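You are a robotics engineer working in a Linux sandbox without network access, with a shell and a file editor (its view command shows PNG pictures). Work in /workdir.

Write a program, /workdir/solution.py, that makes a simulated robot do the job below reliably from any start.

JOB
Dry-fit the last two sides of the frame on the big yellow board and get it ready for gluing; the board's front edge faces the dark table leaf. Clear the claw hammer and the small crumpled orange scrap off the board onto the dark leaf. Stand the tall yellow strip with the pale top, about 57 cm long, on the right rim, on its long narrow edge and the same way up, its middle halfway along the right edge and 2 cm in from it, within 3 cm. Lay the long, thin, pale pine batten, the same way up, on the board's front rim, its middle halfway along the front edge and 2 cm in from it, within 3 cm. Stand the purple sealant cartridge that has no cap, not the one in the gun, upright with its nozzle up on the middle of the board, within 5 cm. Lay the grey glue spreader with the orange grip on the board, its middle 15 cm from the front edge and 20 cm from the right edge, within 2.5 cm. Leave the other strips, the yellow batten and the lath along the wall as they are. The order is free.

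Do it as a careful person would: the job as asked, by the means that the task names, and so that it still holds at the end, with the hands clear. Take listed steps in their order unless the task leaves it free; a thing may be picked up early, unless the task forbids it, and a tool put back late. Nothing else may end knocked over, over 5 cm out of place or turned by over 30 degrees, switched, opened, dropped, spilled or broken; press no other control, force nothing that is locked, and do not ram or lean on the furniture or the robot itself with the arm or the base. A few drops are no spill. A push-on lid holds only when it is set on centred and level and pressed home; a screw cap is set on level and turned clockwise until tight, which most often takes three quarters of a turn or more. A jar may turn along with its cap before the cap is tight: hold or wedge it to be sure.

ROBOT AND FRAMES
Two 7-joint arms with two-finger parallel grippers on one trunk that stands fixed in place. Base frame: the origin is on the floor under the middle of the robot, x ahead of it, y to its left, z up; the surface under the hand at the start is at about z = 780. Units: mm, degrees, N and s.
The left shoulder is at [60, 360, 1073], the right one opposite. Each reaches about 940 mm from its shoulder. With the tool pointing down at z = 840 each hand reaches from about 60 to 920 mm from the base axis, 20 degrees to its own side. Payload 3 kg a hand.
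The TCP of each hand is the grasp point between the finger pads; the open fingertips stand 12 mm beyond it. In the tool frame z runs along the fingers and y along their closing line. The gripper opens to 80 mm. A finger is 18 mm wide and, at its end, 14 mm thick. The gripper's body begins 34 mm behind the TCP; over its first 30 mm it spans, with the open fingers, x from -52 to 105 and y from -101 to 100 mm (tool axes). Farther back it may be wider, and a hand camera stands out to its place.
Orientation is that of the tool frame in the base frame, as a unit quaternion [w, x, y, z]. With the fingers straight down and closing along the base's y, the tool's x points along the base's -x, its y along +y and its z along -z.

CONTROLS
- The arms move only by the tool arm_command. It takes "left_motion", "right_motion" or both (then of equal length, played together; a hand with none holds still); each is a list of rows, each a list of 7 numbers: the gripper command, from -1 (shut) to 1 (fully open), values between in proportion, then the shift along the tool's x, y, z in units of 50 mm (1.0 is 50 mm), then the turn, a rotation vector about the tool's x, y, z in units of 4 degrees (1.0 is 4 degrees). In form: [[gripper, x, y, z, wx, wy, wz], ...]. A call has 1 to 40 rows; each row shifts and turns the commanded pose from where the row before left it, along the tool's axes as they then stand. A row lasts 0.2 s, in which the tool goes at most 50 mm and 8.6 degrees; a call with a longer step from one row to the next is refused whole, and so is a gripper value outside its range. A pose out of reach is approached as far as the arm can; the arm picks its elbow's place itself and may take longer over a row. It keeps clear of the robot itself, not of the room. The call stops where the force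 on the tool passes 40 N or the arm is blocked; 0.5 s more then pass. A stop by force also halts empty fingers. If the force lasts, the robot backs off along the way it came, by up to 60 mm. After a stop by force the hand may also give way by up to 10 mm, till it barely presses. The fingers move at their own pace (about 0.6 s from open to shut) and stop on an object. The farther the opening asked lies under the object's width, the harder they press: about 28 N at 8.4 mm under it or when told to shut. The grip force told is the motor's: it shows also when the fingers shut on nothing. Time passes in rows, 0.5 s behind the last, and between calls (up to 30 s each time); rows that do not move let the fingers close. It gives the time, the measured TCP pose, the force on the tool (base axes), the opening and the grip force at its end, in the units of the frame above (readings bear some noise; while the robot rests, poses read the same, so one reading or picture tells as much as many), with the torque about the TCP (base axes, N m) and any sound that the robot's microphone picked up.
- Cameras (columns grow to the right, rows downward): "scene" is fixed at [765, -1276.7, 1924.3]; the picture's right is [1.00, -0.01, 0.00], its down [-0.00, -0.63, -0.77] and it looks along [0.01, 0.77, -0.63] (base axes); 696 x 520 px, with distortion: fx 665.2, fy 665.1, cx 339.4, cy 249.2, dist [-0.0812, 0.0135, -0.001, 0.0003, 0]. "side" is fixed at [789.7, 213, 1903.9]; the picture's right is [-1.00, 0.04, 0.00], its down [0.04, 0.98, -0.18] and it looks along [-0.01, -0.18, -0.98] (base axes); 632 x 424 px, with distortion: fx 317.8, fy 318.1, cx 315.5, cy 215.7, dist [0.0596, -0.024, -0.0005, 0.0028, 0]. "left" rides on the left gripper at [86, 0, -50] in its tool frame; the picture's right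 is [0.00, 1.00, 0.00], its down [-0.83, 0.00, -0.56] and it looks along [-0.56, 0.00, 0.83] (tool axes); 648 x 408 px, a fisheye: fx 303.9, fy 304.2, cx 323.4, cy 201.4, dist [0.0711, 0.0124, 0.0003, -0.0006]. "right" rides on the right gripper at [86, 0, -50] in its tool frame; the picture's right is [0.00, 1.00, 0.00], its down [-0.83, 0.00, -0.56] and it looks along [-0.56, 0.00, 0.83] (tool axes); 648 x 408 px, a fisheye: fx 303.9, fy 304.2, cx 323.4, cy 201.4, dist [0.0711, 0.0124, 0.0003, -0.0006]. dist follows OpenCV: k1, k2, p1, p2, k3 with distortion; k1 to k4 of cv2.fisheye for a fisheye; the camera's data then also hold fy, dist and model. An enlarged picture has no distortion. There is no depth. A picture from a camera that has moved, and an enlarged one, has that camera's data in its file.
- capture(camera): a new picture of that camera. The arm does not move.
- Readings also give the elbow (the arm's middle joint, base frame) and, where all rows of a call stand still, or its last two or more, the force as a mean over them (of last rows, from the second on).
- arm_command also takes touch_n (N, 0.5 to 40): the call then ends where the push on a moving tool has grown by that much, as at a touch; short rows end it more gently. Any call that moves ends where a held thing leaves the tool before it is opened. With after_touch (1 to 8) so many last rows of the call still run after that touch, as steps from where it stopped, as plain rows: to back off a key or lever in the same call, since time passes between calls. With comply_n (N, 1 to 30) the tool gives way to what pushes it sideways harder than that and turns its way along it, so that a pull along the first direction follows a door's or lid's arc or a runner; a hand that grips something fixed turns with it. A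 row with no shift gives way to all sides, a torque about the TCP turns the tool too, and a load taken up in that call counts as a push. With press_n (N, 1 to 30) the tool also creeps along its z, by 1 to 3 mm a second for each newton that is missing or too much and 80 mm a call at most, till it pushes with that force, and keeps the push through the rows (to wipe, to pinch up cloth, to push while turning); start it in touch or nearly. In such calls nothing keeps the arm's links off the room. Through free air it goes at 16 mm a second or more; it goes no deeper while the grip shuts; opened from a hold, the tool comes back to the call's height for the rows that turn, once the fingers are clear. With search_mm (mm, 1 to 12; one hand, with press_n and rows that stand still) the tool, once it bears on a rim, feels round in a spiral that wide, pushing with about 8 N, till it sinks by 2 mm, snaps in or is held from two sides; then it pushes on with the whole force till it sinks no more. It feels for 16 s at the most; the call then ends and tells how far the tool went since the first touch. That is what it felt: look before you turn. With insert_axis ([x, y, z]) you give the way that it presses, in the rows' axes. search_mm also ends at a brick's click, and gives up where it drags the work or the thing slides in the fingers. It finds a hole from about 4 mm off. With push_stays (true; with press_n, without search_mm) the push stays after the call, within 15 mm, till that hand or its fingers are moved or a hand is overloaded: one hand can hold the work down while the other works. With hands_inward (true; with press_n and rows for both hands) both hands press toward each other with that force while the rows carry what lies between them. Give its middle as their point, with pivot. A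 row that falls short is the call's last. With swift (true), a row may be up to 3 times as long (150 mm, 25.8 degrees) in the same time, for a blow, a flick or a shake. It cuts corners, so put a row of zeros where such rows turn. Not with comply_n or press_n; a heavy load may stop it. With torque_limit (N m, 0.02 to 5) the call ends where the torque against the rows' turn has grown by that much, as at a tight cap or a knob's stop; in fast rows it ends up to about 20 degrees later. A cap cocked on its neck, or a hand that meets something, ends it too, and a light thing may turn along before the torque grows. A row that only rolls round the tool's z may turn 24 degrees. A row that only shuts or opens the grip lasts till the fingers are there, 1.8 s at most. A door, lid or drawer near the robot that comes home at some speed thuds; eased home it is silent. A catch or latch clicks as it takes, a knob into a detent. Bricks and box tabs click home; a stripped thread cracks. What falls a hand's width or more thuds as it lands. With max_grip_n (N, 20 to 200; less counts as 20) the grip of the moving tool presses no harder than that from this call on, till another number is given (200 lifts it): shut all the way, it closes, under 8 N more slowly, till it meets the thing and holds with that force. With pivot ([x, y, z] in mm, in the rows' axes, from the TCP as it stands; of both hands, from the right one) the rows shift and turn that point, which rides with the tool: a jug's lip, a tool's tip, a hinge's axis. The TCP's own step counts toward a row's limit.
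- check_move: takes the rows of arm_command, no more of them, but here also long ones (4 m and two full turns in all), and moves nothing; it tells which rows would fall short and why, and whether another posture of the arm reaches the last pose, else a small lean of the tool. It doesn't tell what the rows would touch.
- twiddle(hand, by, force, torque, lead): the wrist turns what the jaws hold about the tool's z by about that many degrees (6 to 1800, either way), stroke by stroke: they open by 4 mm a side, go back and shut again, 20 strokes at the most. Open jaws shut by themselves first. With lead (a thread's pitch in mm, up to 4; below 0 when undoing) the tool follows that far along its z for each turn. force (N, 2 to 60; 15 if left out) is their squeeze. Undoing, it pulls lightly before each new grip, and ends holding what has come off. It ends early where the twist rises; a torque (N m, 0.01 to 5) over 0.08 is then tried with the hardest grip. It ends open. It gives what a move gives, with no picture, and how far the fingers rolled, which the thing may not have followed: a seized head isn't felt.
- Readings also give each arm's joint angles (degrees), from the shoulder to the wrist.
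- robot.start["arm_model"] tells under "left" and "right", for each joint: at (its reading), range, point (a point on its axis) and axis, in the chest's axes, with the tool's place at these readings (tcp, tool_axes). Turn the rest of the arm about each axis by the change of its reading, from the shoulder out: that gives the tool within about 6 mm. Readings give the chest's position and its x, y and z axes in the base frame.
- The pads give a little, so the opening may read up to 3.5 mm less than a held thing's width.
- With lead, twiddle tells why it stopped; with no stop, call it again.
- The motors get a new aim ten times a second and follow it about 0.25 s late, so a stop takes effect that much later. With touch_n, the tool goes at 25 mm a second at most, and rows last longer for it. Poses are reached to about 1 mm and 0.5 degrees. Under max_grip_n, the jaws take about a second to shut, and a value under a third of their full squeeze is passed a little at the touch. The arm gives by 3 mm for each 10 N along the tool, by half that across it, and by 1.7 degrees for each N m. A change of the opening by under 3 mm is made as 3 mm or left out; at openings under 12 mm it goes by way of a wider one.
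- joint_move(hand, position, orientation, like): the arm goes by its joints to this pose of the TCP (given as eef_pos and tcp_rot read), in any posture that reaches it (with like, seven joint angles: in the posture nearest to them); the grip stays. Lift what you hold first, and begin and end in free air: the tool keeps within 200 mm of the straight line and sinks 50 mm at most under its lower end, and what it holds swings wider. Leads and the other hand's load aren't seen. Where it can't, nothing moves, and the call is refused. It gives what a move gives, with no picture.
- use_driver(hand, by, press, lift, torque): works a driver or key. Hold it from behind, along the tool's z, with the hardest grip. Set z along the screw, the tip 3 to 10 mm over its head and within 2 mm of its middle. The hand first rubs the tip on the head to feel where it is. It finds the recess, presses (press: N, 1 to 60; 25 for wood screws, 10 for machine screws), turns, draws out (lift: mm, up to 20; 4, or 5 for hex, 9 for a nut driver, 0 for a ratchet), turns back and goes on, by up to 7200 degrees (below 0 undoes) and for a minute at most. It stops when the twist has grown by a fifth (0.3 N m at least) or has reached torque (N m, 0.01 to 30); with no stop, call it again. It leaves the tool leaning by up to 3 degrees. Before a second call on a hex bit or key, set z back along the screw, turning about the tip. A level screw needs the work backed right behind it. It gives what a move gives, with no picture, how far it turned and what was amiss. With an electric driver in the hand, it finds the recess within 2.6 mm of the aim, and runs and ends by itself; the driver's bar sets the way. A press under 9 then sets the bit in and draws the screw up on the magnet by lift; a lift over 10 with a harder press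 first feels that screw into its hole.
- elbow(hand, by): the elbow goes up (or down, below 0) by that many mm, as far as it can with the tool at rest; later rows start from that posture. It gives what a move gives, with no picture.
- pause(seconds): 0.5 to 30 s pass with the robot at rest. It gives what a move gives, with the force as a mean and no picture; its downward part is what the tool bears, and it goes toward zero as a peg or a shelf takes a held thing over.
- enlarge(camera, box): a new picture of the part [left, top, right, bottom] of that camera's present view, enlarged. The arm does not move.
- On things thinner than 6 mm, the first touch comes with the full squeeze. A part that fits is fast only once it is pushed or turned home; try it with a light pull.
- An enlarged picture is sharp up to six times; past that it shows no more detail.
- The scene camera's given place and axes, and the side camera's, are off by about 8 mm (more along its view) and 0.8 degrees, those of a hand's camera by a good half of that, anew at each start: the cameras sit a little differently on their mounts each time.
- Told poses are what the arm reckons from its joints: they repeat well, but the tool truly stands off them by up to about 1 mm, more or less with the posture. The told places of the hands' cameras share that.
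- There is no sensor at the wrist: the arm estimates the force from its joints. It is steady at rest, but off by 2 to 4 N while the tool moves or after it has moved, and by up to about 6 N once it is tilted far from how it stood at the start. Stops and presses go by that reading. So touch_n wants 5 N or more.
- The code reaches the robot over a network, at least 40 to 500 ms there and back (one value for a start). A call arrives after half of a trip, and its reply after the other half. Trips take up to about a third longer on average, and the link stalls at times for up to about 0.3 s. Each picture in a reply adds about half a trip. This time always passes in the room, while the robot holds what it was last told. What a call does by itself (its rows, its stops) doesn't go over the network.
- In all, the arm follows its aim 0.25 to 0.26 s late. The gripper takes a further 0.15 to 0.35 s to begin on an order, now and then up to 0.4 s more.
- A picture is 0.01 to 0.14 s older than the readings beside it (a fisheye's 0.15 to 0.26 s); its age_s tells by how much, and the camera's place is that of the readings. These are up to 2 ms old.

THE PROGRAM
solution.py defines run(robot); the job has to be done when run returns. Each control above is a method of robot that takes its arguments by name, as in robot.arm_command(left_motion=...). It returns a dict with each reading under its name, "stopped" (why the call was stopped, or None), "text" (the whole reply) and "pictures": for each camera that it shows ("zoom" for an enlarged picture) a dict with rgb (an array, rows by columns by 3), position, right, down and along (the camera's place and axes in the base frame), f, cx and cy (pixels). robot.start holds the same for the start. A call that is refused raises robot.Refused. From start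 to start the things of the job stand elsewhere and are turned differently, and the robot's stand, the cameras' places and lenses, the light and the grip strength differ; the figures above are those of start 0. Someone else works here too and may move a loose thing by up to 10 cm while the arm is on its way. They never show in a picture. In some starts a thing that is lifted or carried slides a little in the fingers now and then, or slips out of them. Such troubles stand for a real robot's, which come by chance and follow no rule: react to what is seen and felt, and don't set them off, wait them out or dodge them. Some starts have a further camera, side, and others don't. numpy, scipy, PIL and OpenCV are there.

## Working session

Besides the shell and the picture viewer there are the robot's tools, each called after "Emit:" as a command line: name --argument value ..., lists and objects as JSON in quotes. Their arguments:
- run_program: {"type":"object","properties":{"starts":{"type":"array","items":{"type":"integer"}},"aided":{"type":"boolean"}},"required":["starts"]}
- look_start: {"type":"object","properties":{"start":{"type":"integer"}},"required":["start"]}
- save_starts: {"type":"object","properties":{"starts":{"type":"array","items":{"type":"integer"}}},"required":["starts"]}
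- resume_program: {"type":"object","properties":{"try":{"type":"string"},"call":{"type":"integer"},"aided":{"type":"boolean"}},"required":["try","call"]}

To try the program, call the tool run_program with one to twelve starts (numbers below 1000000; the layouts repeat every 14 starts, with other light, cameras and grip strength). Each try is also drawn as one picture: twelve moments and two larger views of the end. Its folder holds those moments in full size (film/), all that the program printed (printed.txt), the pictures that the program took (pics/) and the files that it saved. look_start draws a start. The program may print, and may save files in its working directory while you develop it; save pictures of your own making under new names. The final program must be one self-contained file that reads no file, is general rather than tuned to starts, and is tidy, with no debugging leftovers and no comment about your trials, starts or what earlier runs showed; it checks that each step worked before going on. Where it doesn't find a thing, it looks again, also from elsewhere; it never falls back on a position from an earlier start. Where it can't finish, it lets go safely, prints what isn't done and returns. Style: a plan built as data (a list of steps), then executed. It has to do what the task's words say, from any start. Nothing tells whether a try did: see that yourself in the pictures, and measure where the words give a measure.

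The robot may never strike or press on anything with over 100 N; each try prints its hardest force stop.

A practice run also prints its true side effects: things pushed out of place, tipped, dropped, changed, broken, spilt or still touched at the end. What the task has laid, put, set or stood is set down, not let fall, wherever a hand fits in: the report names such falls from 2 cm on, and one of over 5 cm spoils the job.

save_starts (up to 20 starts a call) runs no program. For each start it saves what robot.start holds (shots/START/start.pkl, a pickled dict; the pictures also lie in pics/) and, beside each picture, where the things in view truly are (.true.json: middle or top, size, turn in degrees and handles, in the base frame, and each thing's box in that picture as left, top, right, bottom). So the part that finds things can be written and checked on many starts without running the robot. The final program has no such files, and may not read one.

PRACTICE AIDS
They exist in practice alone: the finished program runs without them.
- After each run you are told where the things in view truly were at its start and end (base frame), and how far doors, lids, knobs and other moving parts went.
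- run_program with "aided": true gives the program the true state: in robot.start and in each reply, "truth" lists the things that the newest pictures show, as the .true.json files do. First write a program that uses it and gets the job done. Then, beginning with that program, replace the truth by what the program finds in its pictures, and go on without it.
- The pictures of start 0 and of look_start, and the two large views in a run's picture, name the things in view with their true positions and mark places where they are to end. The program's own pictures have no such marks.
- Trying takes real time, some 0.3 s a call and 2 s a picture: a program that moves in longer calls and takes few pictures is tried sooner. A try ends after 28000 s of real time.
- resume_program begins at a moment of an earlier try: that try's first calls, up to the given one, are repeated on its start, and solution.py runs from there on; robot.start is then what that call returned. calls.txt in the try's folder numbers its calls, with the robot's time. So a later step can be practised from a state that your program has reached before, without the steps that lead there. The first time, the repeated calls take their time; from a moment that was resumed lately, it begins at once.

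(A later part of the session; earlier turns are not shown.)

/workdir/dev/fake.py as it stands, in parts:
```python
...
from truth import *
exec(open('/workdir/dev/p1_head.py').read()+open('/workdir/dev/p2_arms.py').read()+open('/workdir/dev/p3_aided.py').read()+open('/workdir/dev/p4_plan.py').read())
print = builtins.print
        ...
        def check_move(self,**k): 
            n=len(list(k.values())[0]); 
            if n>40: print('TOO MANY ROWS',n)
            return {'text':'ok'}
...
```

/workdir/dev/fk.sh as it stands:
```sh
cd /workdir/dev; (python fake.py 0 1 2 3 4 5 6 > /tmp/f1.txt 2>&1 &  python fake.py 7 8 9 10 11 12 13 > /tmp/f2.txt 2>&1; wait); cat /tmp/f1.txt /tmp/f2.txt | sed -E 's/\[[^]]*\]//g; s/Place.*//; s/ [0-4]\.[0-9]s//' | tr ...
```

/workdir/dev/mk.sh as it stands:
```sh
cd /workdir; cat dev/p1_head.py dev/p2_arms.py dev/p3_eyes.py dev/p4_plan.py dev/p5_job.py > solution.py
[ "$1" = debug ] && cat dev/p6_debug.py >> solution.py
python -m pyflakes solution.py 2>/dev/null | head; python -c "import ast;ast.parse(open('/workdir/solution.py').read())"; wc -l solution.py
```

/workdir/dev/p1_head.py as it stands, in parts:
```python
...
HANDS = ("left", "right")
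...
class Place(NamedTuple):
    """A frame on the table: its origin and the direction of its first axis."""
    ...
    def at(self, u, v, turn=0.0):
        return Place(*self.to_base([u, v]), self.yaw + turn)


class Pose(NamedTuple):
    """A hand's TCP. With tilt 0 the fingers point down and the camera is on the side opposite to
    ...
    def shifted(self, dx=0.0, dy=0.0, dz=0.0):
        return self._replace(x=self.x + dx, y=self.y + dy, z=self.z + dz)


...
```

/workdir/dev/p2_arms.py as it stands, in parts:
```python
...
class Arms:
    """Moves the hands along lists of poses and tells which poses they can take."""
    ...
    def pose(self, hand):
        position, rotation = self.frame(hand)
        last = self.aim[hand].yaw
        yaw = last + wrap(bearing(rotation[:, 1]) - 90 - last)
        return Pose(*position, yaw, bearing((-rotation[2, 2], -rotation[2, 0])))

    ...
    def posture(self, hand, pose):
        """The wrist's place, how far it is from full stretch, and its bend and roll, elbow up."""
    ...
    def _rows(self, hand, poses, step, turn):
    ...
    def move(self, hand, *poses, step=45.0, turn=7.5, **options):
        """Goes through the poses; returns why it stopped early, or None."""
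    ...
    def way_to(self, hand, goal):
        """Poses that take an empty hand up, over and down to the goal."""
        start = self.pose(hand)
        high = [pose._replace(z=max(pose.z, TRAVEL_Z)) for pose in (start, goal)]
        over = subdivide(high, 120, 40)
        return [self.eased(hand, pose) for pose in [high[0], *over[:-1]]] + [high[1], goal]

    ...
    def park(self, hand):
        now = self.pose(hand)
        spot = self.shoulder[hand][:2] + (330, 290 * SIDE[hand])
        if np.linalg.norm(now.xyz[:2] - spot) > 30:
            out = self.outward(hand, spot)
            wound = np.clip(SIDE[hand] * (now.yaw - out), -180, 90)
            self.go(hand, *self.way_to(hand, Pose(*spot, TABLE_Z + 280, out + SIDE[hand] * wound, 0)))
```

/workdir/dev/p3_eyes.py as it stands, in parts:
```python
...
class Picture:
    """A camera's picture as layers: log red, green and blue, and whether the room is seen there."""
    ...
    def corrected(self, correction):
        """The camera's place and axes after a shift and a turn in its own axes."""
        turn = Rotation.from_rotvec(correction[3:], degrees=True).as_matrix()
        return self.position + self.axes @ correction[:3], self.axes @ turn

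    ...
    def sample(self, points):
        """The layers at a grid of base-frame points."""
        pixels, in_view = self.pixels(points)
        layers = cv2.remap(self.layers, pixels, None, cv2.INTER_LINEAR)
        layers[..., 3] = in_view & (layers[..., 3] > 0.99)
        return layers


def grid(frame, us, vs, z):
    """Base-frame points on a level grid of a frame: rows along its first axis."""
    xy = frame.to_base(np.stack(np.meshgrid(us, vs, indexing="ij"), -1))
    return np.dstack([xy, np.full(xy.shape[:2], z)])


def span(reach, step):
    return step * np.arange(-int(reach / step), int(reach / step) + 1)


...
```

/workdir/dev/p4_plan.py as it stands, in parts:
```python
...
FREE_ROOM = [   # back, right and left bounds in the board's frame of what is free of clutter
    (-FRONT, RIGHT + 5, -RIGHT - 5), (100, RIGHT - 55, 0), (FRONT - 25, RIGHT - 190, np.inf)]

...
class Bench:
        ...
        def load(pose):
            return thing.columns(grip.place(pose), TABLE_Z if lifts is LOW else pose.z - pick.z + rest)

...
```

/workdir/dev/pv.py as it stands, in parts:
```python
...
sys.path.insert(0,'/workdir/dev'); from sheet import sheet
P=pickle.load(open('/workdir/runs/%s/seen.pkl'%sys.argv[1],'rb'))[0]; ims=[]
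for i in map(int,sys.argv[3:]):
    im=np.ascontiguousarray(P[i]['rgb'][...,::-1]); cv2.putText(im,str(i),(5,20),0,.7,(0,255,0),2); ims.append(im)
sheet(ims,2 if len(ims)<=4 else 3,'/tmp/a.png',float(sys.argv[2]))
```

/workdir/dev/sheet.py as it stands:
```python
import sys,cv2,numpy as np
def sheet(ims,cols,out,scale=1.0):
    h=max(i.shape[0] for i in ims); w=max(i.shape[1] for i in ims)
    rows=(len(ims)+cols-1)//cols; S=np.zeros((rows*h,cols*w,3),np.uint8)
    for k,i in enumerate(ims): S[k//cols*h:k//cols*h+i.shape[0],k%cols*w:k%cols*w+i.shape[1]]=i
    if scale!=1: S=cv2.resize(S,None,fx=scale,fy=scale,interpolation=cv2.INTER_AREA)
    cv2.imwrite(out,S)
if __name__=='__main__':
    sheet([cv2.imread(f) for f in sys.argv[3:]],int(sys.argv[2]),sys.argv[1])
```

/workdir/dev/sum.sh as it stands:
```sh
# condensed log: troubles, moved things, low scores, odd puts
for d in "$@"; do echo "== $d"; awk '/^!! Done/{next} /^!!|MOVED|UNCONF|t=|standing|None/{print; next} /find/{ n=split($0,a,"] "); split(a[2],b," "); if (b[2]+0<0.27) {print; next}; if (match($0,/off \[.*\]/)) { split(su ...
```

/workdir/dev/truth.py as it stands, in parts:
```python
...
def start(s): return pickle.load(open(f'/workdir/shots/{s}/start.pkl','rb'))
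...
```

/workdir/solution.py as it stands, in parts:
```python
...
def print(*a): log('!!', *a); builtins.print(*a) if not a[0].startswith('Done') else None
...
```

```bash
cd /workdir/dev; sed -i 's/(100, RIGHT - 55, 0)/(100, RIGHT - 45, 0)/' p4_plan.py; sh fk.sh | grep -oE "^[0-9]+:|strip[^|]*" | tr '\n' ' '; sh mk.sh debug
```

```text
0: strip 2.9 L 2 10 o30  strip relay 2.1 L 2 10 o15  strip 1.0 R 2 10 o0  1: strip 6.6 L 2 10 o74  strip relay 7.3 L 2 10 o75  strip 4.8 R 2 10 o45  2: strip 2.8 L 2 10 o30  strip relay 10.1 L 2 10 o15  strip 1.9 R 2 10 o0  3: strip 0.4 L 2 10 o0  strip relay 1.3 L 2 10 o0  strip 0.7 R 2 10 o0  4: strip 0.4 L 2 10 o0  strip relay 1.0 L 2 10 o0 10.2s  strip 0.9 R 2 10 o0  5: strip 1.9 L 2 10 o15  strip relay 3.0 L 2 10 o15  strip 1.5 R 2 10 o0  6: strip 2.9 L 2 10 o30  strip relay 4.1 L 2 10 o30  strip 2.2 R 2 10 o0  7: strip 8.5 L 2 10 o89  strip relay 9.1 L 2 10 o90 5.3s  strip 7.1 R 2 10 o75  8: strip 1.8 L 2 10 o15  strip relay 2.4 L 2 10 o15  strip 3.5 R 2 10 o30  9: strip 0.4 L 2 10 o0  strip relay 1.1 L 2 10 o0  strip 0.8 R 2 10 o0  10: strip 0.4 L 2 10 o0  strip relay 0.8 L 2 10 o0  strip 1.0 R 2 10 o0  11: strip 0.3 L 2 10 o0  strip relay 1.8 L 2 10 o0  strip 0.7 R 2 10 o0  12: strip 3.2 L 2 10 o30  strip relay 4.1 L 2 10 o30  strip 2.2 R 2 10 o0  13: strip 2.9 L 2 10 o30  strip relay 2.1 L 2 10 o15  strip 1.0 R 2 10 o0  1318 solution.py
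```

Emit:
run_program --starts '[110,111,113,119]'

```text
start 110: the program ran to its end; ended at 557 s after 213 calls; force stops 0; side effects: none; picture: runs/016_start110/film.png
truly, at the start (base frame, mm): claw hammer middle [733.0, 167.0, 798.0], turned -129.0 degrees; dark table leaf top [379.0, 300.0, 780.0], turned -90.0 degrees; creased film scrap middle [895.0, 260.0, 789.0], its own corners [[875.0, 273.0, 784.0], [889.0, 237.0, 784.0], [915.0, 247.0, 784.0], [902.0, 283.0, 784.0]], 82% lying open; yellow frame strip middle [849.0, 308.0, 810.0], turned 176.0 degrees; right rim strip on the yellow board top [822.0, -118.0, 784.0], turned -90.0 degrees; thin pine batten middle [859.0, 47.0, 797.0], turned -157.0 degrees; front rim on the yellow board top [583.0, 260.0, 784.0], turned -90.0 degrees; sealant cartridge middle [805.0, -173.0, 803.0], turned -94.0 degrees; yellow board top [823.0, 260.0, 784.0], turned -90.0 degrees; plastic glue spreader middle [440.0, -22.0, 787.0], turned 176.0 degrees; red nozzle cap middle [566.0, -324.0, 808.0], turned -180.0 degrees; washer middle [825.0, -285.0, 827.0], turned -90.0 degrees; washer middle [849.0, -255.0, 827.0], turned -90.0 degrees; nut middle [835.0, -330.0, 830.0], turned -70.0 degrees; desk stand drawer middle [850.0, -302.0, 798.0], slid to 0.0 (shut 0.0, open 100.0); wing nut middle [868.0, -346.0, 836.0], turned -30.0 degrees
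truly, at the end (base frame, mm): claw hammer middle [386.0, 423.0, 794.0], turned 90.0 degrees; dark table leaf top [379.0, 300.0, 780.0], turned -90.0 degrees; creased film scrap middle [382.0, 690.0, 786.0], its own corners [[378.0, 676.0, 780.0], [387.0, 677.0, 781.0], [385.0, 705.0, 780.0], [378.0, 703.0, 780.0]], 22% lying open; yellow frame strip middle [824.0, -117.0, 804.0], turned 0.0 degrees; right rim strip on the yellow board top [822.0, -118.0, 784.0], turned -90.0 degrees; thin pine batten middle [585.0, 260.0, 791.0], turned -90.0 degrees; front rim on the yellow board top [583.0, 260.0, 784.0], turned -90.0 degrees; sealant cartridge middle [826.0, 261.0, 941.0], turned 52.0 degrees; yellow board top [823.0, 260.0, 784.0], turned -90.0 degrees; plastic glue spreader middle [715.0, 60.0, 791.0], turned 180.0 degrees; gun trigger middle [501.0, -650.0, 800.0], turned to -0.0 degrees (shut 0.0, open 26.0); caulking gun middle [517.0, -568.0, 802.0], turned 90.0 degrees; gun push rod middle [567.0, -700.0, 809.0], slid to 0.0 (shut -40.0, open 150.0); gun release tab middle [582.0, -708.0, 811.0], turned to -0.0 degrees (shut 0.0, open 18.0); loaded sealant cartridge middle [567.0, -476.0, 808.0], turned -180.0 degrees; short chipboard strip middle [653.0, 673.0, 808.0], turned 180.0 degrees
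truly, parts that move: desk stand drawer slides from 0 (shut) to 100 (open) mm: 0 at the start, 0 to 0 on the way, 0 at the end; gun trigger turns from 0 (shut) to 26 (open) degrees: -0 at the start, -0 to -0 on the way, -0 at the end; gun push rod slides from -40 (shut) to 150 (open) mm: 0 at the start, 0 to 0 on the way, 0 at the end; gun release tab turns from 0 (shut) to 18 (open) degrees: -0 at the start, -0 to -0 on the way, -0 at the end; left clip handle turns from 0 (shut) to 142 (open) degrees: 0 at the start, 0 to 0 on the way, 0 at the end; right clip handle turns from 0 (shut) to 142 (open) degrees: 0 at the start, 0 to 0 on the way, 0 at the end

start 111: the program ran to its end; ended at 542 s after 212 calls; force stops 0; side effects: none; picture: runs/016_start111/film.png
truly, at the start (base frame, mm): claw hammer middle [733.0, 67.0, 798.0], turned -129.0 degrees; dark table leaf top [379.0, 200.0, 780.0], turned -90.0 degrees; creased film scrap middle [895.0, 160.0, 789.0], its own corners [[875.0, 173.0, 784.0], [888.0, 137.0, 784.0], [915.0, 147.0, 784.0], [902.0, 183.0, 784.0]], 82% lying open; yellow frame strip middle [849.0, 208.0, 810.0], turned 176.0 degrees; right rim strip on the yellow board top [822.0, -218.0, 784.0], turned -90.0 degrees; thin pine batten middle [859.0, -53.0, 797.0], turned -157.0 degrees; front rim on the yellow board top [583.0, 160.0, 784.0], turned -90.0 degrees; sealant cartridge middle [805.0, -273.0, 803.0], turned -94.0 degrees; yellow board top [823.0, 160.0, 784.0], turned -90.0 degrees; plastic glue spreader middle [441.0, -204.0, 787.0], turned 49.0 degrees; red nozzle cap middle [566.0, -424.0, 808.0], turned -180.0 degrees; washer middle [825.0, -385.0, 827.0], turned -90.0 degrees
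truly, at the end (base frame, mm): claw hammer middle [335.0, 422.0, 794.0], turned -90.0 degrees; dark table leaf top [379.0, 200.0, 780.0], turned -90.0 degrees; creased film scrap middle [380.0, 693.0, 786.0], its own corners [[384.0, 678.0, 780.0], [390.0, 684.0, 780.0], [375.0, 708.0, 780.0], [370.0, 703.0, 780.0]], 23% lying open; yellow frame strip middle [826.0, -217.0, 804.0], turned 0.0 degrees; right rim strip on the yellow board top [822.0, -218.0, 784.0], turned -90.0 degrees; thin pine batten middle [583.0, 164.0, 791.0], turned -90.0 degrees; front rim on the yellow board top [583.0, 160.0, 784.0], turned -90.0 degrees; sealant cartridge middle [822.0, 158.0, 942.0], turned 45.0 degrees; yellow board top [823.0, 160.0, 784.0], turned -90.0 degrees; plastic glue spreader middle [711.0, -41.0, 791.0], turned 60.0 degrees; gun trigger middle [501.0, -750.0, 800.0], turned to -0.0 degrees (shut 0.0, open 26.0); caulking gun middle [517.0, -668.0, 802.0], turned 90.0 degrees; loaded sealant cartridge middle [567.0, -576.0, 808.0], turned -180.0 degrees; gun push rod middle [567.0, -800.0, 809.0], slid to 0.0 (shut -40.0, open 150.0); gun release tab middle [582.0, -808.0, 811.0], turned to -0.0 degrees (shut 0.0, open 18.0); short chipboard strip middle [653.0, 573.0, 808.0], turned 180.0 degrees
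truly, parts that move: gun trigger turns from 0 (shut) to 26 (open) degrees: -0 at the start, -0 to -0 on the way, -0 at the end; gun push rod slides from -40 (shut) to 150 (open) mm: 0 at the start, 0 to 0 on the way, 0 at the end; gun release tab turns from 0 (shut) to 18 (open) degrees: -0 at the start, -0 to -0 on the way, -0 at the end; desk stand drawer slides from 0 (shut) to 100 (open) mm: 0 at the start, 0 to 0 on the way, 0 at the end; left clip handle turns from 0 (shut) to 142 (open) degrees: 0 at the start, 0 to 0 on the way, 0 at the end; right clip handle turns from 0 (shut) to 142 (open) degrees: 0 at the start, 0 to 0 on the way, 0 at the end

start 113: the program ran to its end; ended at 620 s after 233 calls; force stops 0; side effects: none; picture: runs/016_start113/film.png
truly, at the start (base frame, mm): claw hammer middle [783.0, 67.0, 798.0], turned -129.0 degrees; dark table leaf top [429.0, 200.0, 780.0], turned -90.0 degrees; creased film scrap middle [945.0, 160.0, 789.0], its own corners [[925.0, 173.0, 784.0], [938.0, 137.0, 784.0], [965.0, 147.0, 784.0], [952.0, 183.0, 784.0]], 82% lying open; yellow frame strip middle [899.0, 208.0, 810.0], turned 176.0 degrees; right rim strip on the yellow board top [872.0, -218.0, 784.0], turned -90.0 degrees; thin pine batten middle [909.0, -53.0, 797.0], turned -157.0 degrees; front rim on the yellow board top [633.0, 161.0, 784.0], turned -90.0 degrees; sealant cartridge middle [855.0, -273.0, 803.0], turned -94.0 degrees; yellow board top [872.0, 161.0, 784.0], turned -90.0 degrees; plastic glue spreader middle [554.0, -191.0, 787.0], turned -165.0 degrees; red nozzle cap middle [616.0, -424.0, 808.0], turned -180.0 degrees; short chipboard strip middle [703.0, 573.0, 808.0], turned 180.0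 degrees; washer middle [875.0, -385.0, 827.0], turned -90.0 degrees
truly, at the end (base frame, mm): claw hammer middle [386.0, 421.0, 794.0], turned -90.0 degrees; dark table leaf top [429.0, 200.0, 780.0], turned -90.0 degrees; creased film scrap middle [431.0, 700.0, 786.0], its own corners [[432.0, 684.0, 781.0], [434.0, 688.0, 781.0], [438.0, 714.0, 781.0], [422.0, 709.0, 780.0]], 23% lying open; yellow frame strip middle [868.0, -216.0, 804.0], turned 0.0 degrees; right rim strip on the yellow board top [873.0, -218.0, 784.0], turned -90.0 degrees; thin pine batten middle [634.0, 161.0, 791.0], turned -90.0 degrees; front rim on the yellow board top [633.0, 161.0, 784.0], turned -90.0 degrees; sealant cartridge middle [875.0, 158.0, 941.0], turned 46.0 degrees; yellow board top [873.0, 161.0, 784.0], turned -90.0 degrees; plastic glue spreader middle [759.0, -39.0, 791.0], turned 180.0 degrees; gun trigger middle [551.0, -750.0, 800.0], turned to -0.0 degrees (shut 0.0, open 26.0); caulking gun middle [567.0, -668.0, 802.0], turned 90.0 degrees; loaded sealant cartridge middle [617.0, -575.0, 808.0], turned -180.0 degrees; gun push rod middle [617.0, -800.0, 809.0], slid to 0.0 (shut -40.0, open 150.0); gun release tab middle [632.0, -807.0, 811.0], turned to -0.0 degrees (shut 0.0, open 18.0); red nozzle cap middle [616.0, -424.0, 808.0], turned -180.0 degrees
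truly, parts that move: gun trigger turns from 0 (shut) to 26 (open) degrees: -0 at the start, -0 to -0 on the way, -0 at the end; gun push rod slides from -40 (shut) to 150 (open) mm: 0 at the start, 0 to 0 on the way, 0 at the end; gun release tab turns from 0 (shut) to 18 (open) degrees: -0 at the start, -0 to -0 on the way, -0 at the end; desk stand drawer slides from 0 (shut) to 100 (open) mm: 0 at the start, 0 to 0 on the way, 0 at the end; left clip handle turns from 0 (shut) to 142 (open) degrees: 0 at the start, 0 to 0 on the way, 0 at the end; right clip handle turns from 0 (shut) to 142 (open) degrees: 0 at the start, 0 to 0 on the way, 0 at the end

start 119: the program ran to its end; ended at 1229 s after 447 calls; force stops 0; side effects: none; picture: runs/016_start119/film.png
truly, at the start (base frame, mm): claw hammer middle [783.0, 167.0, 798.0], turned -129.0 degrees; dark table leaf top [429.0, 300.0, 780.0], turned -90.0 degrees; creased film scrap middle [945.0, 260.0, 789.0], its own corners [[925.0, 273.0, 784.0], [939.0, 237.0, 784.0], [965.0, 247.0, 784.0], [952.0, 283.0, 784.0]], 82% lying open; yellow frame strip middle [899.0, 308.0, 810.0], turned 176.0 degrees; right rim strip on the yellow board top [872.0, -118.0, 784.0], turned -90.0 degrees; thin pine batten middle [909.0, 47.0, 797.0], turned -157.0 degrees; front rim on the yellow board top [633.0, 260.0, 784.0], turned -90.0 degrees; sealant cartridge middle [855.0, -173.0, 803.0], turned -94.0 degrees; yellow board top [873.0, 260.0, 784.0], turned -90.0 degrees; plastic glue spreader middle [493.0, -313.0, 787.0], turned 67.0 degrees; red nozzle cap middle [616.0, -324.0, 808.0], turned -180.0 degrees; washer middle [875.0, -285.0, 827.0], turned -90.0 degrees; washer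 middle [899.0, -255.0, 827.0], turned -90.0 degrees; nut middle [885.0, -330.0, 830.0], turned -70.0 degrees; loaded sealant cartridge middle [617.0, -476.0, 808.0], turned -180.0 degrees; desk stand drawer middle [900.0, -302.0, 798.0], slid to 0.0 (shut 0.0, open 100.0)
truly, at the end (base frame, mm): claw hammer middle [476.0, 423.0, 794.0], turned 90.0 degrees; dark table leaf top [429.0, 300.0, 780.0], turned -90.0 degrees; creased film scrap middle [431.0, 693.0, 786.0], its own corners [[431.0, 678.0, 780.0], [438.0, 683.0, 781.0], [431.0, 709.0, 780.0], [426.0, 705.0, 780.0]], 18% lying open; yellow frame strip middle [872.0, -116.0, 804.0], turned 180.0 degrees; right rim strip on the yellow board top [872.0, -118.0, 784.0], turned -90.0 degrees; thin pine batten middle [634.0, 261.0, 791.0], turned -90.0 degrees; front rim on the yellow board top [633.0, 260.0, 784.0], turned -90.0 degrees; sealant cartridge middle [877.0, 258.0, 942.0], turned 53.0 degrees; yellow board top [873.0, 260.0, 784.0], turned -90.0 degrees; plastic glue spreader middle [763.0, 56.0, 791.0], turned 90.0 degrees; gun trigger middle [551.0, -650.0, 800.0], turned to -0.0 degrees (shut 0.0, open 26.0); caulking gun middle [567.0, -568.0, 802.0], turned 90.0 degrees; gun push rod middle [617.0, -700.0, 809.0], slid to 0.0 (shut -40.0, open 150.0); gun release tab middle [632.0, -708.0, 811.0], turned to -0.0 degrees (shut 0.0, open 18.0); loaded sealant cartridge middle [617.0, -476.0, 808.0], turned -180.0 degrees; short chipboard strip middle [697.0, 683.0, 808.0], turned 172.0 degrees
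truly, parts that move: desk stand drawer slides from 0 (shut) to 100 (open) mm: 0 at the start, 0 to 0 on the way, 0 at the end; gun trigger turns from 0 (shut) to 26 (open) degrees: -0 at the start, -0 to -0 on the way, -0 at the end; gun push rod slides from -40 (shut) to 150 (open) mm: 0 at the start, 0 to 0 on the way, 0 at the end; gun release tab turns from 0 (shut) to 18 (open) degrees: -0 at the start, -0 to -0 on the way, -0 at the end; left clip handle turns from 0 (shut) to 142 (open) degrees: 0 at the start, 0 to 0 on the way, 0 at the end; right clip handle turns from 0 (shut) to 142 (open) degrees: 0 at the start, 0 to 0 on the way, 0 at the end; first started nail slides from 0 (shut) to 21 (open) mm: 0 at the start, 0 to 0 on the way, 0 at the end
Trying again to lay the spreader on the board: the left hand did not arrive (stopped in row 21 (left hand): the held thing left the tool; the commanded pose is now the measured one).
Trying again to lay the spreader on the board: the left hand did not arrive (stopped in row 6 (left hand): the held thing left the tool; the commanded pose is now the measured one).
Trying again to lay the spreader on the board: the fingers missed the spreader.
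NOT DONE: set the strip aside, so that it and the batten need not cross.
```

```bash
cd /workdir; sh dev/sum.sh 016_start110 016_start111 016_start113; sed -n '/set the strip/,$p' runs/016_start119/log.txt | grep -v "picked\|Done" | cut -c1-140
```

```text
== 016_start110
  still strip 15 0.25 [-40, -2, 0.0] MOVED
  still strip 17 0.24 [-38, -2, 0.0] MOVED
  find strip [18] l 0.19 [40, 233, -30.1] off [-11, -1, -0.1]
  find strip [25] l 0.40 [25, 240, 149.3] off [-16, -2, -0.6]
  standing 40 True
== 016_start111
  find hammer [8] l 0.21 [-495, 263, -90.0] off [-3, -12, 0.0]
  still strip 15 0.27 [-36, -3, 0.0] MOVED
  find hammer [34] l 0.25 [-496, 262, -90.6] off [1, -1, -0.6]
  standing 40 True
== 016_start113
  find scrap [19] l 0.52 [-443, 543, -88.5] off [12, -7, -28.5]
    put dz 6.2 w 21.1
  standing 41 True
  find hammer [43] l 0.24 [-495, 262, -90.0] off [0, 0, 0.0]
set the strip aside, so that it and the batten need not cross 200.1
  find strip [14] l 0.41 [30, 47, 175.7] off [-6, 3, -0.1]
  UNCONFIRMED
  still strip 15 0.22 [-23, 3, -0.5] 
  carry 3.9 left [904, 304, 812, -184, -20] 3 10 [734, 180, 812, -135, -20]
    put dz -6.6 w 12.7
  find strip [16] l 0.47 [-141, -84, -134.8] off [3, 2, 0.2]
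  UNCONFIRMED
  UNCONFIRMED
  still strip 17 0.32 [7, 1, 0.0] 
  carry 1.6 left [734, 176, 812, -135, -10] 2 36 [773, 100, 812, -165, -10]
    put dz 0.1 w 12.9
  find strip [18] l 0.40 [-102, -161, -165.0] off [2, 0, 0.0]
  UNCONFIRMED
  still strip 19 0.38 [-11, 2, -0.5] 
  carry 1.1 left [772, 98, 812, -165, 0] 2 10 [733, 60, 812, -150, 0]
    put dz 0.5 w 12.9
  find strip [20] l 0.32 [-141, -201, -150.0] off [1, 0, 0.0]
  UNCONFIRMED
  UNCONFIRMED
  still strip 21 0.32 [3, 3, -0.5] 
  carry 1.4 left [734, 57, 812, -150, -10] 2 10 [773, 100, 812, -165, -10]
    put dz 0.0 w 12.9
  find strip [22] l 0.37 [-99, -161, -165.0] off [-1, 1, 0.0]
  UNCONFIRMED
  still strip 23 0.37 [-12, 2, -0.5] 
  carry 1.1 left [775, 97, 812, -165, 0] 2 10 [733, 60, 812, -150, 0]
    put dz 10.5 w 13.7
  find strip [24] l 0.33 [-139, -201, -150.0] off [0, 1, 0.0]
  UNCONFIRMED
  UNCONFIRMED
  still strip 25 0.33 [5, 3, -0.5] 
  carry 1.4 left [735, 57, 812, -150, -10] 2 10 [773, 100, 812, -165, -10]
    put dz -0.7 w 12.9
  find strip [26] l 0.40 [-99, -160, -165.4] off [-1, 0, -0.4]
  UNCONFIRMED
  still strip 27 0.36 [-8, 2, -0.5] 
  carry 1.1 left [775, 98, 812, -165, 0] 2 10 [733, 60, 812, -150, 0]
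    put dz 0.7 w 12.9
  find strip [28] l 0.33 [-137, -200, -149.6] off [-3, 1, 0.4]
  UNCONFIRMED
  UNCONFIRMED
  still strip 29 0.32 [-1, 3, -0.5] 
  carry 1.4 left [738, 58, 812, -150, -10] 2 10 [773, 100, 812, -165, -10]
    put dz 0.0 w 12.9
  find strip [30] l 0.40 [-102, -162, -165.4] off [2, 1, -0.4]
  UNCONFIRMED
  still strip 31 0.38 [-13, 2, -0.5] 
  carry 1.1 left [772, 97, 812, -165, 0] 2 10 [733, 60, 812, -150, 0]
    put dz 10.3 w 12.7
  find strip [32] l 0.31 [-130, -196, -150.6] off [-11, 1, -0.6]
  UNCONFIRMED
  UNCONFIRMED
  still strip 33 0.31 [-7, 2, -0.5] 
  carry 1.4 left [744, 63, 812, -151, -10] 2 10 [773, 100, 812, -165, -10]
    put dz -0.5 w 12.9
  find strip [34] l 0.39 [-103, -162, -165.0] off [4, 1, 0.0]
  UNCONFIRMED
  still strip 35 0.37 [-7, 2, -1.0] 
  carry 1.1 left [771, 96, 812, -165, 0] 2 10 [733, 60, 812, -150, 0]
    put dz 0.0 w 12.9
  find strip [36] l 0.33 [-139, -201, -150.0] off [0, 1, 0.0]
  UNCONFIRMED
  UNCONFIRMED
  still strip 37 0.31 [-1, 3, -0.5] 
  carry 1.4 left [735, 57, 812, -150, -10] 2 10 [773, 100, 812, -165, -10]
    put dz 0.8 w 12.9
clear the scrap onto the leaf 854.6
  find scrap [38] l 0.58 [68, 2, 25.1] off [-1, -2, -3.4]
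  find scrap [39] l 0.57 [69, 1, -157.2] off [1, -2, -2.4]
  carry 12.0 left [943, 261, 800, -170, -45] 3 10 [431, 691, 796, -75, -45]
    put dz 1.2 w 1.7
  find scrap [40] l 0.41 [-442, 432, -81.9] off [2, -2, -21.9]
lay the batten on the front rim 884.7
  find batten [41] l 0.57 [36, -215, 22.8] off [1, 1, 0.0]
make room 893.8
  find strip [42] l 0.40 [-98, -161, -165.0] off [-2, 1, 0.0]
stand the strip on the right rim 896.3
  find strip [43] l 0.41 [-98, -161, -165.0] off [0, 0, 0.0]
  still strip 44 0.31 [-5, 2, -1.0] 
  carry 4.4 right [762, 94, 812, 195, -20] 2 36 [858, -116, 812, 180, -20]
    put dz 0.7 w 12.7
  find strip [45] r 0.40 [0, -376, -179.8] off [0, -1, 0.2]
lay the spreader on the board 966.9
  find spreader [46] r 0.56 [-380, -574, 68.3] off [-8, -1, -1.7]
make room 971.6
  find batten [47] r 0.47 [36, -214, 22.8] off [0, 1, 0.0]
clear the scrap onto the leaf 975.4
  find scrap [48] l 0.31 [-441, 434, 99.4] off [-2, 1, 1.4]
clear the hammer onto the leaf 990.6
  find hammer [49] l 0.40 [-414, 162, 89.9] off [0, 0, -0.1]
lay the batten on the front rim 994.9
  find batten [50] l 0.58 [37, -214, 22.8] off [1, -1, 0.0]
  still batten 51 0.24 [0, 2, 0.0] 
  carry 12.8 left [818, 9, 800, -157, -24] 2 10 [634, 161, 800, -90, -24]
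    put dz 1.8 w 14.4
  find batten [52] l 0.63 [-239, 1, 90.2] off [1, -1, 0.2]
stand the strip on the right rim 1035.8
  find strip [53] l 0.41 [0, -375, 179.9] off [0, -1, -0.3]
lay the spreader on the board 1041.2
  find spreader [54] r 0.58 [-380, -574, 68.3] off [0, 0, 0.0]
  find spreader [55] l 0.57 [-379, -571, 68.3] off [3, 0, 0.0]
  carry 1.1 left [472, -301, 796, -112, 0] 3 40 [741, 72, 800, -120, 0]
    t=1082 left [520, 56, 838, -112, 0] w 21.2 0.0 [0.6, -0.5, -0.2] stopped in row 21 (left hand): the held thing left the tool; the comman
!! Trying again to lay the spreader on the board: the left hand did not arrive (stopped in row 21 (left hand): the held thing left the tool;
  find spreader [56] l 0.54 [-336, -247, 71.4] off [-33, -7, 3.3]
  find spreader [57] l 0.57 [-337, -248, 71.4] off [-1, 0, 0.0]
  find spreader [58] l 0.55 [-335, -245, 73.1] off [4, 0, 1.7]
  carry 5.1 left [515, 23, 796, -109, 0] 2 40 [741, 72, 800, -120, 0]
    t=1103 left [516, 24, 831, -109, 0] w 21.2 0.0 [0.1, 0.1, 1.2] stopped in row 6 (left hand): the held thing left the tool; the commanded
!! Trying again to lay the spreader on the board: the left hand did not arrive (stopped in row 6 (left hand): the held thing left the tool; 
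  find spreader [59] l 0.56 [-337, -246, 71.5] off [-2, 2, 0.0]
  find spreader [60] l 0.56 [-337, -243, 74.9] off [3, 1, 3.3]
  carry 5.1 left [513, 24, 796, -109, 0] 2 40 [741, 72, 800, -120, 0]
!! Trying again to lay the spreader on the board: the fingers missed the spreader.
  find spreader [61] l 0.53 [-333, -342, 81.5] off [-89, -35, 10.0]
  find spreader [62] l 0.56 [-332, -343, 78.2] off [-1, -1, -3.3]
  find spreader [63] l 0.56 [-332, -340, 79.9] off [3, 1, 1.7]
  carry 8.9 left [518, -75, 796, -102, 15] 3 40 [738, 60, 800, -90, 15]
    put dz 1.2 w 21.1
  find spreader [64] l 0.53 [-113, -204, 90.0] off [-4, 2, 0.0]
stand the cartridge on the middle of the board 1156.1
  find cartridge [65] l 0.53 [-444, -162, -89.0] off [0, -1, 0.0]
  still cartridge 66 0.48 [8, 0, 0.0] 
  carry 0.9 left [430, 69, 807, -89, 0] 8 40 [872, 263, 924, -52, 90]
    put dz -3.6 w 45.2
  standing 67 True
clear the scrap onto the leaf 1200.3
  find scrap [68] l 0.40 [-442, 432, -82.0] off [-2, 1, -1.4]
clear the hammer onto the leaf 1205.7
  find hammer [69] l 0.37 [-410, 161, 86.8] off [0, -4, -3.1]
lay the batten on the front rim 1208.8
  find batten [70] l 0.63 [-239, 1, 90.2] off [0, 0, 0.0]
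stand the strip on the right rim 1212.2
  find strip [71] l 0.42 [0, -376, -179.9] off [0, 1, 0.2]
lay the spreader on the board 1217.7
  find spreader [72] l 0.54 [-113, -204, 90.0] off [0, 0, 0.0]
!! NOT DONE: set the strip aside, so that it and the batten need not cross.
```

```bash
cd /workdir/dev; sed -n '1,/set the strip/p' ../runs/016_start119/log.txt | cut -c1-140; cat > cv.py <<'E'
# rectified view of a board-frame spot in all pictures that show it
import sys,pickle; sys.path.insert(0,'/workdir/dev')
exec(open('/workdir/dev/p1_head.py').read()+open('/workdir/dev/p2_arms.py').read()+open('/workdir/dev/p3_eyes.py').read())
from sheet import sheet
P,C,cal=pickle.load(open('/workdir/runs/%s/seen.pkl'%sys.argv[1],'rb')); B=Place(*cal[0]); u,v,z=map(float,sys.argv[2:5]); ims=[]
for s in P:
    if s['camera'] not in HANDS: continue
    p=Picture(s,s['camera']); p.position,p.axes=p.corrected(cal[2][s['camera']])
    L=p.sample(grid(B.at(u,v),span(130,1),span(70,1),z))
    if L[...,3].mean()>0.6:
        im=np.ascontiguousarray(np.clip((np.exp(L[...,:3])-10)*L[...,3:],0,255).astype(np.uint8)[::-1,::-1,::-1]); cv2.putText(im,str(s['index']),(3,18),0,.6,(0,255,0),2); ims.append(im)
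sheet(ims,10,'/tmp/a.png',1.0)
E
python cv.py 016_start119 -170 410 836
```

```text
board [870, 264, 0.0] [874, 260, -0.1] -314.5 {'left': [1.6, 1.0, -2.1, -0.4, 0.1, 0.3], 'right': [2.4, -2.7, -6.9, 0.3, 0.2, -0.2]}
  find strip [2, 3, 4, 5] l 0.85 [24, 50, 175.8] 
  find batten [2, 3, 4, 5] l 1.06 [36, -216, 22.8] 
  find hammer [2, 3, 4, 5] l 1.25 [-83, -94, -129.1] 
  find cartridge [2, 3, 4, 5] l 0.69 [34, -438, 173.9] 
  find spreader [2, 3, 4, 5] l 1.16 [-378, -566, 70.0] 
  find scrap [2, 3, 4, 5] l 1.17 [68, 0, -151.5] 
clear the hammer onto the leaf 32.4
  find hammer [6] l 0.58 [-87, -93, -128.6] off [2, -4, 0.5]
  still hammer 7 0.52 [0, 0, -1.0] 
  carry 3.6 left [730, 99, 799, 51, 0] 3 36 [471, 509, 795, -90, 0]
    picked dz 0.4 w 23.7 34.9
    put dz 0.5 w 23.7
  find hammer [8] l 0.36 [-414, 162, 90.0] off [2, 11, 0.0]
take the cartridge away from the right rim 123.1
  find cartridge [9] r 0.38 [34, -436, 175.8] off [0, -2, 1.9]
  still cartridge 10 0.36 [-18, 0, 0.0] 
  carry 0 right [822, -169, 807, -4, 0] 2 3 [737, -163, 807, -4, 0]
    picked dz -0.5 w 45.2 34.7
    put dz -0.4 w 45.2
  find cartridge [11] r 0.45 [-52, -429, 175.0] off [2, -1, -0.8]
  still cartridge 12 0.32 [-3, 0, 0.0] 
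  carry 1.5 right [791, -165, 807, -5, 0] 3 14 [430, 71, 807, 90, 0]
    picked dz 0.2 w 45.2 34.8
    put dz 2.0 w 45.2
  find cartridge [13] l 0.52 [-443, -162, -89.0] off [2, 0, 1.0]
set the strip aside, so that it and the batten need not cross 200.1
```

View /tmp/a.png

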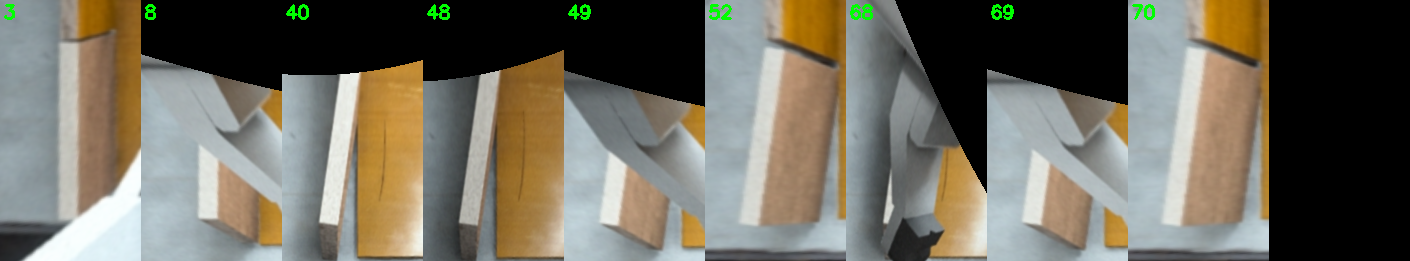

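```bash
cd /workdir/runs/016_start119; ls; grep -n check_move calls.txt | head -8 | cut -c1-420
```

```text
calls.txt
film
film.png
log.txt
pics
printed.txt
seen.pkl
solution.py
20:20 86.5 s check_move
40:40 140.3 s check_move
54:54 164.7 s check_move
72:72 212.4 s check_move
75:75 225.4 s check_move
90:90 268.2 s check_move
93:93 280.5 s check_move
95:95 286.4 s check_move
```

```bash
cd /workdir; cat dev/p1_head.py dev/p2_arms.py > solution.py; cat >> solution.py <<'E'

def run(robot):
    arms = Arms(robot)
    arms.aim['left'] = Pose(0,0,0,0,0)
    print(arms.pose('left'), robot.start['left_joint angles'], robot.start['left_elbow'])
    pick = arms.pose('left').shifted(dz=-100)
    for put in (Pose(826,543,812,-30,0), Pose(839,536,812,-30,0), Pose(813,551,812,-30,0)):
        poses=[pick, pick.shifted(dz=10), put.shifted(dz=10), put, put.shifted(dz=70)]
        print([round(arms.posture('left',p)[1]) for p in poses], robot.check_move(left_motion=arms._rows('left', poses, 900, 35))['text'][:700])
E
sed -n 66,76p runs/016_start119/calls.txt
```

```text
66 195.3 s arm_command
67 200.1 s arm_command
68 200.2 s capture
69 205.1 s arm_command
70 205.2 s capture
71 212.3 s arm_command
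72 212.4 s check_move
73 223.4 s arm_command
74 225.2 s arm_command
75 225.4 s check_move
76 225.5 s capture
```

Emit:
resume_program --try "016_start119" --call 71

```text
start 119: the program ran to its end; ended at 213 s after 3 calls; force stops 0; side effects: none; picture: runs/017_start119/film.png
truly, at the start (base frame, mm): claw hammer middle [783.0, 167.0, 798.0], turned -129.0 degrees; dark table leaf top [429.0, 300.0, 780.0], turned -90.0 degrees; creased film scrap middle [945.0, 260.0, 789.0], its own corners [[925.0, 273.0, 784.0], [939.0, 237.0, 784.0], [965.0, 247.0, 784.0], [952.0, 283.0, 784.0]], 82% lying open; yellow frame strip middle [899.0, 308.0, 810.0], turned 176.0 degrees; right rim strip on the yellow board top [872.0, -118.0, 784.0], turned -90.0 degrees; thin pine batten middle [909.0, 47.0, 797.0], turned -157.0 degrees; front rim on the yellow board top [633.0, 260.0, 784.0], turned -90.0 degrees; sealant cartridge middle [855.0, -173.0, 803.0], turned -94.0 degrees; yellow board top [873.0, 260.0, 784.0], turned -90.0 degrees; plastic glue spreader middle [493.0, -313.0, 787.0], turned 67.0 degrees; red nozzle cap middle [616.0, -324.0, 808.0], turned -180.0 degrees; washer middle [875.0, -285.0, 827.0], turned -90.0 degrees; washer middle [899.0, -255.0, 827.0], turned -90.0 degrees; nut middle [885.0, -330.0, 830.0], turned -70.0 degrees; loaded sealant cartridge middle [617.0, -476.0, 808.0], turned -180.0 degrees; desk stand drawer middle [900.0, -302.0, 798.0], slid to 0.0 (shut 0.0, open 100.0)
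truly, at the end (base frame, mm): claw hammer middle [476.0, 423.0, 794.0], turned 90.0 degrees; dark table leaf top [429.0, 300.0, 780.0], turned -90.0 degrees; creased film scrap middle [945.0, 260.0, 789.0], its own corners [[925.0, 273.0, 784.0], [939.0, 237.0, 784.0], [965.0, 247.0, 784.0], [952.0, 283.0, 784.0]], 82% lying open; yellow frame strip middle [899.0, 308.0, 810.0], turned 176.0 degrees; right rim strip on the yellow board top [872.0, -118.0, 784.0], turned -90.0 degrees; thin pine batten middle [909.0, 47.0, 797.0], turned -157.0 degrees; front rim on the yellow board top [633.0, 260.0, 784.0], turned -90.0 degrees; sealant cartridge middle [431.0, 49.0, 803.0], turned 0.0 degrees; yellow board top [873.0, 260.0, 784.0], turned -90.0 degrees; plastic glue spreader middle [493.0, -313.0, 787.0], turned 67.0 degrees; yellow board middle [873.0, 260.0, 782.0], turned -90.0 degrees; gun trigger middle [551.0, -650.0, 800.0], turned to -0.0 degrees (shut 0.0, open 26.0); caulking gun middle [567.0, -568.0, 802.0], turned 90.0 degrees; gun push rod middle [617.0, -700.0, 809.0], slid to 0.0 (shut -40.0, open 150.0); gun release tab middle [632.0, -708.0, 811.0], turned to -0.0 degrees (shut 0.0, open 18.0); loaded sealant cartridge middle [617.0, -476.0, 808.0], turned -180.0 degrees
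truly, parts that move: desk stand drawer slides from 0 (shut) to 100 (open) mm: 0 at the start, 0 to 0 on the way, 0 at the end; gun trigger turns from 0 (shut) to 26 (open) degrees: -0 at the start, -0 to -0 on the way, -0 at the end; gun push rod slides from -40 (shut) to 150 (open) mm: 0 at the start, 0 to 0 on the way, 0 at the end; gun release tab turns from 0 (shut) to 18 (open) degrees: -0 at the start, -0 to -0 on the way, -0 at the end; left clip handle turns from 0 (shut) to 142 (open) degrees: 0 at the start, 0 to 0 on the way, 0 at the end; right clip handle turns from 0 (shut) to 142 (open) degrees: 0 at the start, 0 to 0 on the way, 0 at the end
Pose(x=np.float64(814.8), y=np.float64(313.5), z=np.float64(912.5), yaw=-4.586180474753064, tilt=0.12828020689759154) [-145.7, -60.9, 127.7, 67.4, 46.9, 72.2, -20.5] [344.9, 243.9, 1183.0]
[49, 50, 18, 18, 20] every row is in reach
[49, 50, 7, 7, 9] left hand would fall short: row 3, 4, 5 (row 3: joint 1 at its end (1 is at the shoulder); short by 20.0 mm and 2.0 degrees; another posture of the arm reaches the last pose)
[49, 50, 29, 28, 30] every row is in reach
```

```bash
cd /workdir; cat dev/p1_head.py dev/p2_arms.py > solution.py; cat >> solution.py <<'E'

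def run(robot):
    arms = Arms(robot); h='left'
    arms.aim[h] = Pose(0,0,0,0,0)
    def show(t): print(t, np.round(arms.pose(h)).astype(int).tolist(), np.round(arms.reading['left_joint angles']).astype(int).tolist(), np.round(arms.reading['left_elbow']).astype(int).tolist(), arms.reading['time_s'])
    print([r for r in robot.start['arm_model'][h]['range']])
    here = arms.pose(h)
    def out_and_back():
        way = arms.way_to(h, here)
        for p in way: arms.move(h,p); show(' out')
    arms.park(h); show('parked')
    out_and_back()
    arms.park(h); show('parked')
    try:
        a=arms.reading['left_joint angles']
        arms.reading = robot.joint_move(hand=h, position=arms.reading[h+'_eef_pos'], orientation=arms.reading[h+'_tcp_rot'], like=[a[0]+a[2],0,0,a[3],0,a[5],a[6]]); show('jm'); print(arms.reading['text'][:200])
    except robot.Refused as e: print('refused', e)
    out_and_back()
E
```

```text
(no output)
```

Emit:
resume_program --try "016_start119" --call 71

```text
start 119: the program ran to its end; ended at 241 s after 17 calls; force stops 0; side effects: none; picture: runs/018_start119/film.png
truly, at the start (base frame, mm): claw hammer middle [783.0, 167.0, 798.0], turned -129.0 degrees; dark table leaf top [429.0, 300.0, 780.0], turned -90.0 degrees; creased film scrap middle [945.0, 260.0, 789.0], its own corners [[925.0, 273.0, 784.0], [939.0, 237.0, 784.0], [965.0, 247.0, 784.0], [952.0, 283.0, 784.0]], 82% lying open; yellow frame strip middle [899.0, 308.0, 810.0], turned 176.0 degrees; right rim strip on the yellow board top [872.0, -118.0, 784.0], turned -90.0 degrees; thin pine batten middle [909.0, 47.0, 797.0], turned -157.0 degrees; front rim on the yellow board top [633.0, 260.0, 784.0], turned -90.0 degrees; sealant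 cartridge middle [855.0, -173.0, 803.0], turned -94.0 degrees; yellow board top [873.0, 260.0, 784.0], turned -90.0 degrees; plastic glue spreader middle [493.0, -313.0, 787.0], turned 67.0 degrees; red nozzle cap middle [616.0, -324.0, 808.0], turned -180.0 degrees; washer middle [875.0, -285.0, 827.0], turned -90.0 degrees; washer middle [899.0, -255.0, 827.0], turned -90.0 degrees; nut middle [885.0, -330.0, 830.0], turned -70.0 degrees; loaded sealant cartridge middle [617.0, -476.0, 808.0], turned -180.0 degrees; desk stand drawer middle [900.0, -302.0, 798.0], slid to 0.0 (shut 0.0, open 100.0)
truly, at the end (base frame, mm): claw hammer middle [476.0, 423.0, 794.0], turned 90.0 degrees; dark table leaf top [429.0, 300.0, 780.0], turned -90.0 degrees; creased film scrap middle [945.0, 260.0, 789.0], its own corners [[925.0, 273.0, 784.0], [939.0, 237.0, 784.0], [965.0, 247.0, 784.0], [952.0, 283.0, 784.0]], 82% lying open; yellow frame strip middle [899.0, 308.0, 810.0], turned 176.0 degrees; right rim strip on the yellow board top [872.0, -118.0, 784.0], turned -90.0 degrees; thin pine batten middle [909.0, 47.0, 797.0], turned -157.0 degrees; front rim on the yellow board top [633.0, 260.0, 784.0], turned -90.0 degrees; sealant cartridge middle [431.0, 49.0, 803.0], turned 0.0 degrees; yellow board top [873.0, 260.0, 784.0], turned -90.0 degrees; plastic glue spreader middle [493.0, -313.0, 787.0], turned 67.0 degrees; yellow board middle [873.0, 260.0, 782.0], turned -90.0 degrees; gun trigger middle [551.0, -650.0, 800.0], turned to -0.0 degrees (shut 0.0, open 26.0); caulking gun middle [567.0, -568.0, 802.0], turned 90.0 degrees; gun push rod middle [617.0, -700.0, 809.0], slid to 0.0 (shut -40.0, open 150.0); gun release tab middle [632.0, -708.0, 811.0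], turned to -0.0 degrees (shut 0.0, open 18.0); loaded sealant cartridge middle [617.0, -476.0, 808.0], turned -180.0 degrees
truly, parts that move: desk stand drawer slides from 0 (shut) to 100 (open) mm: 0 at the start, 0 to 0 on the way, 0 at the end; gun trigger turns from 0 (shut) to 26 (open) degrees: -0 at the start, -0 to -0 on the way, -0 at the end; gun push rod slides from -40 (shut) to 150 (open) mm: 0 at the start, 0 to 0 on the way, 0 at the end; gun release tab turns from 0 (shut) to 18 (open) degrees: -0 at the start, -0 to -0 on the way, -0 at the end
[[-164.0, 164.0], [-99.0, 99.0], [-164.0, 164.0], [6.0, 174.0], [-164.0, 164.0], [-33.0, 179.0], [-209.0, 119.0]]
parked [388, 648, 1061, -4, 0] [-98, -31, 52, 139, 27, 64, -67] [140, 252, 1370] 216.3
 out [388, 648, 1061, -4, 0] [-98, -31, 52, 139, 27, 64, -67] [141, 252, 1370] 217.2
 out [474, 582, 1035, -4, 0] [-98, -27, 66, 135, 28, 60, -54] [150, 258, 1370] 218.4
 out [559, 513, 1008, -4, 0] [-110, -23, 89, 127, 28, 57, -42] [178, 273, 1365] 219.8
 out [644, 449, 983, -4, 0] [-126, -32, 110, 114, 35, 59, -36] [234, 250, 1327] 221.0
 out [729, 381, 956, -4, 0] [-135, -44, 121, 95, 41, 65, -30] [288, 232, 1269] 222.2
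 out [815, 313, 931, -5, 0] [-146, -59, 128, 67, 45, 73, -20] [342, 247, 1192] 223.6
 out [815, 313, 913, -4, 0] [-146, -61, 128, 67, 46, 72, -20] [345, 245, 1184] 224.8
parked [389, 650, 1059, -4, 0] [-97, -29, 51, 139, 25, 63, -66] [137, 260, 1374] 229.5
jm [389, 650, 1059, -4, 0] [-54, -18, 12, 140, 5, 58, -50] [60, 332, 1398] 231.6
time_s: 231.6
left_eef_pos: [389.1, 650.5, 1058.9]
left_tcp_rot: [0.003, 0.037, 0.999, -0.003]
left_contact_force: [0.1, 0.1, -0.6]
left_ft_torque: [0.02, -0.01, 0.12]
left_width: 79.6
left_grip_force
 out [389, 651, 1059, -4, 0] [-54, -18, 12, 140, 4, 58, -49] [60, 332, 1398] 232.4
 out [474, 583, 1033, -5, 0] [-48, -11, 19, 137, 5, 54, -37] [89, 352, 1398] 234.4
 out [560, 515, 1008, -4, 0] [-43, 0, 25, 128, 0, 51, -22] [139, 385, 1389] 235.7
 out [644, 448, 981, -4, 0] [-35, 14, 28, 116, -9, 51, -7] [204, 414, 1361] 237.1
 out [729, 381, 956, -5, 0] [-26, 31, 28, 97, -16, 57, 3] [278, 423, 1308] 238.5
 out [815, 314, 931, -5, 0] [-12, 50, 25, 68, -20, 66, 8] [349, 389, 1221] 239.7
 out [814, 313, 912, -5, 0] [-12, 50, 24, 70, -21, 64, 8] [352, 389, 1217] 240.5
```

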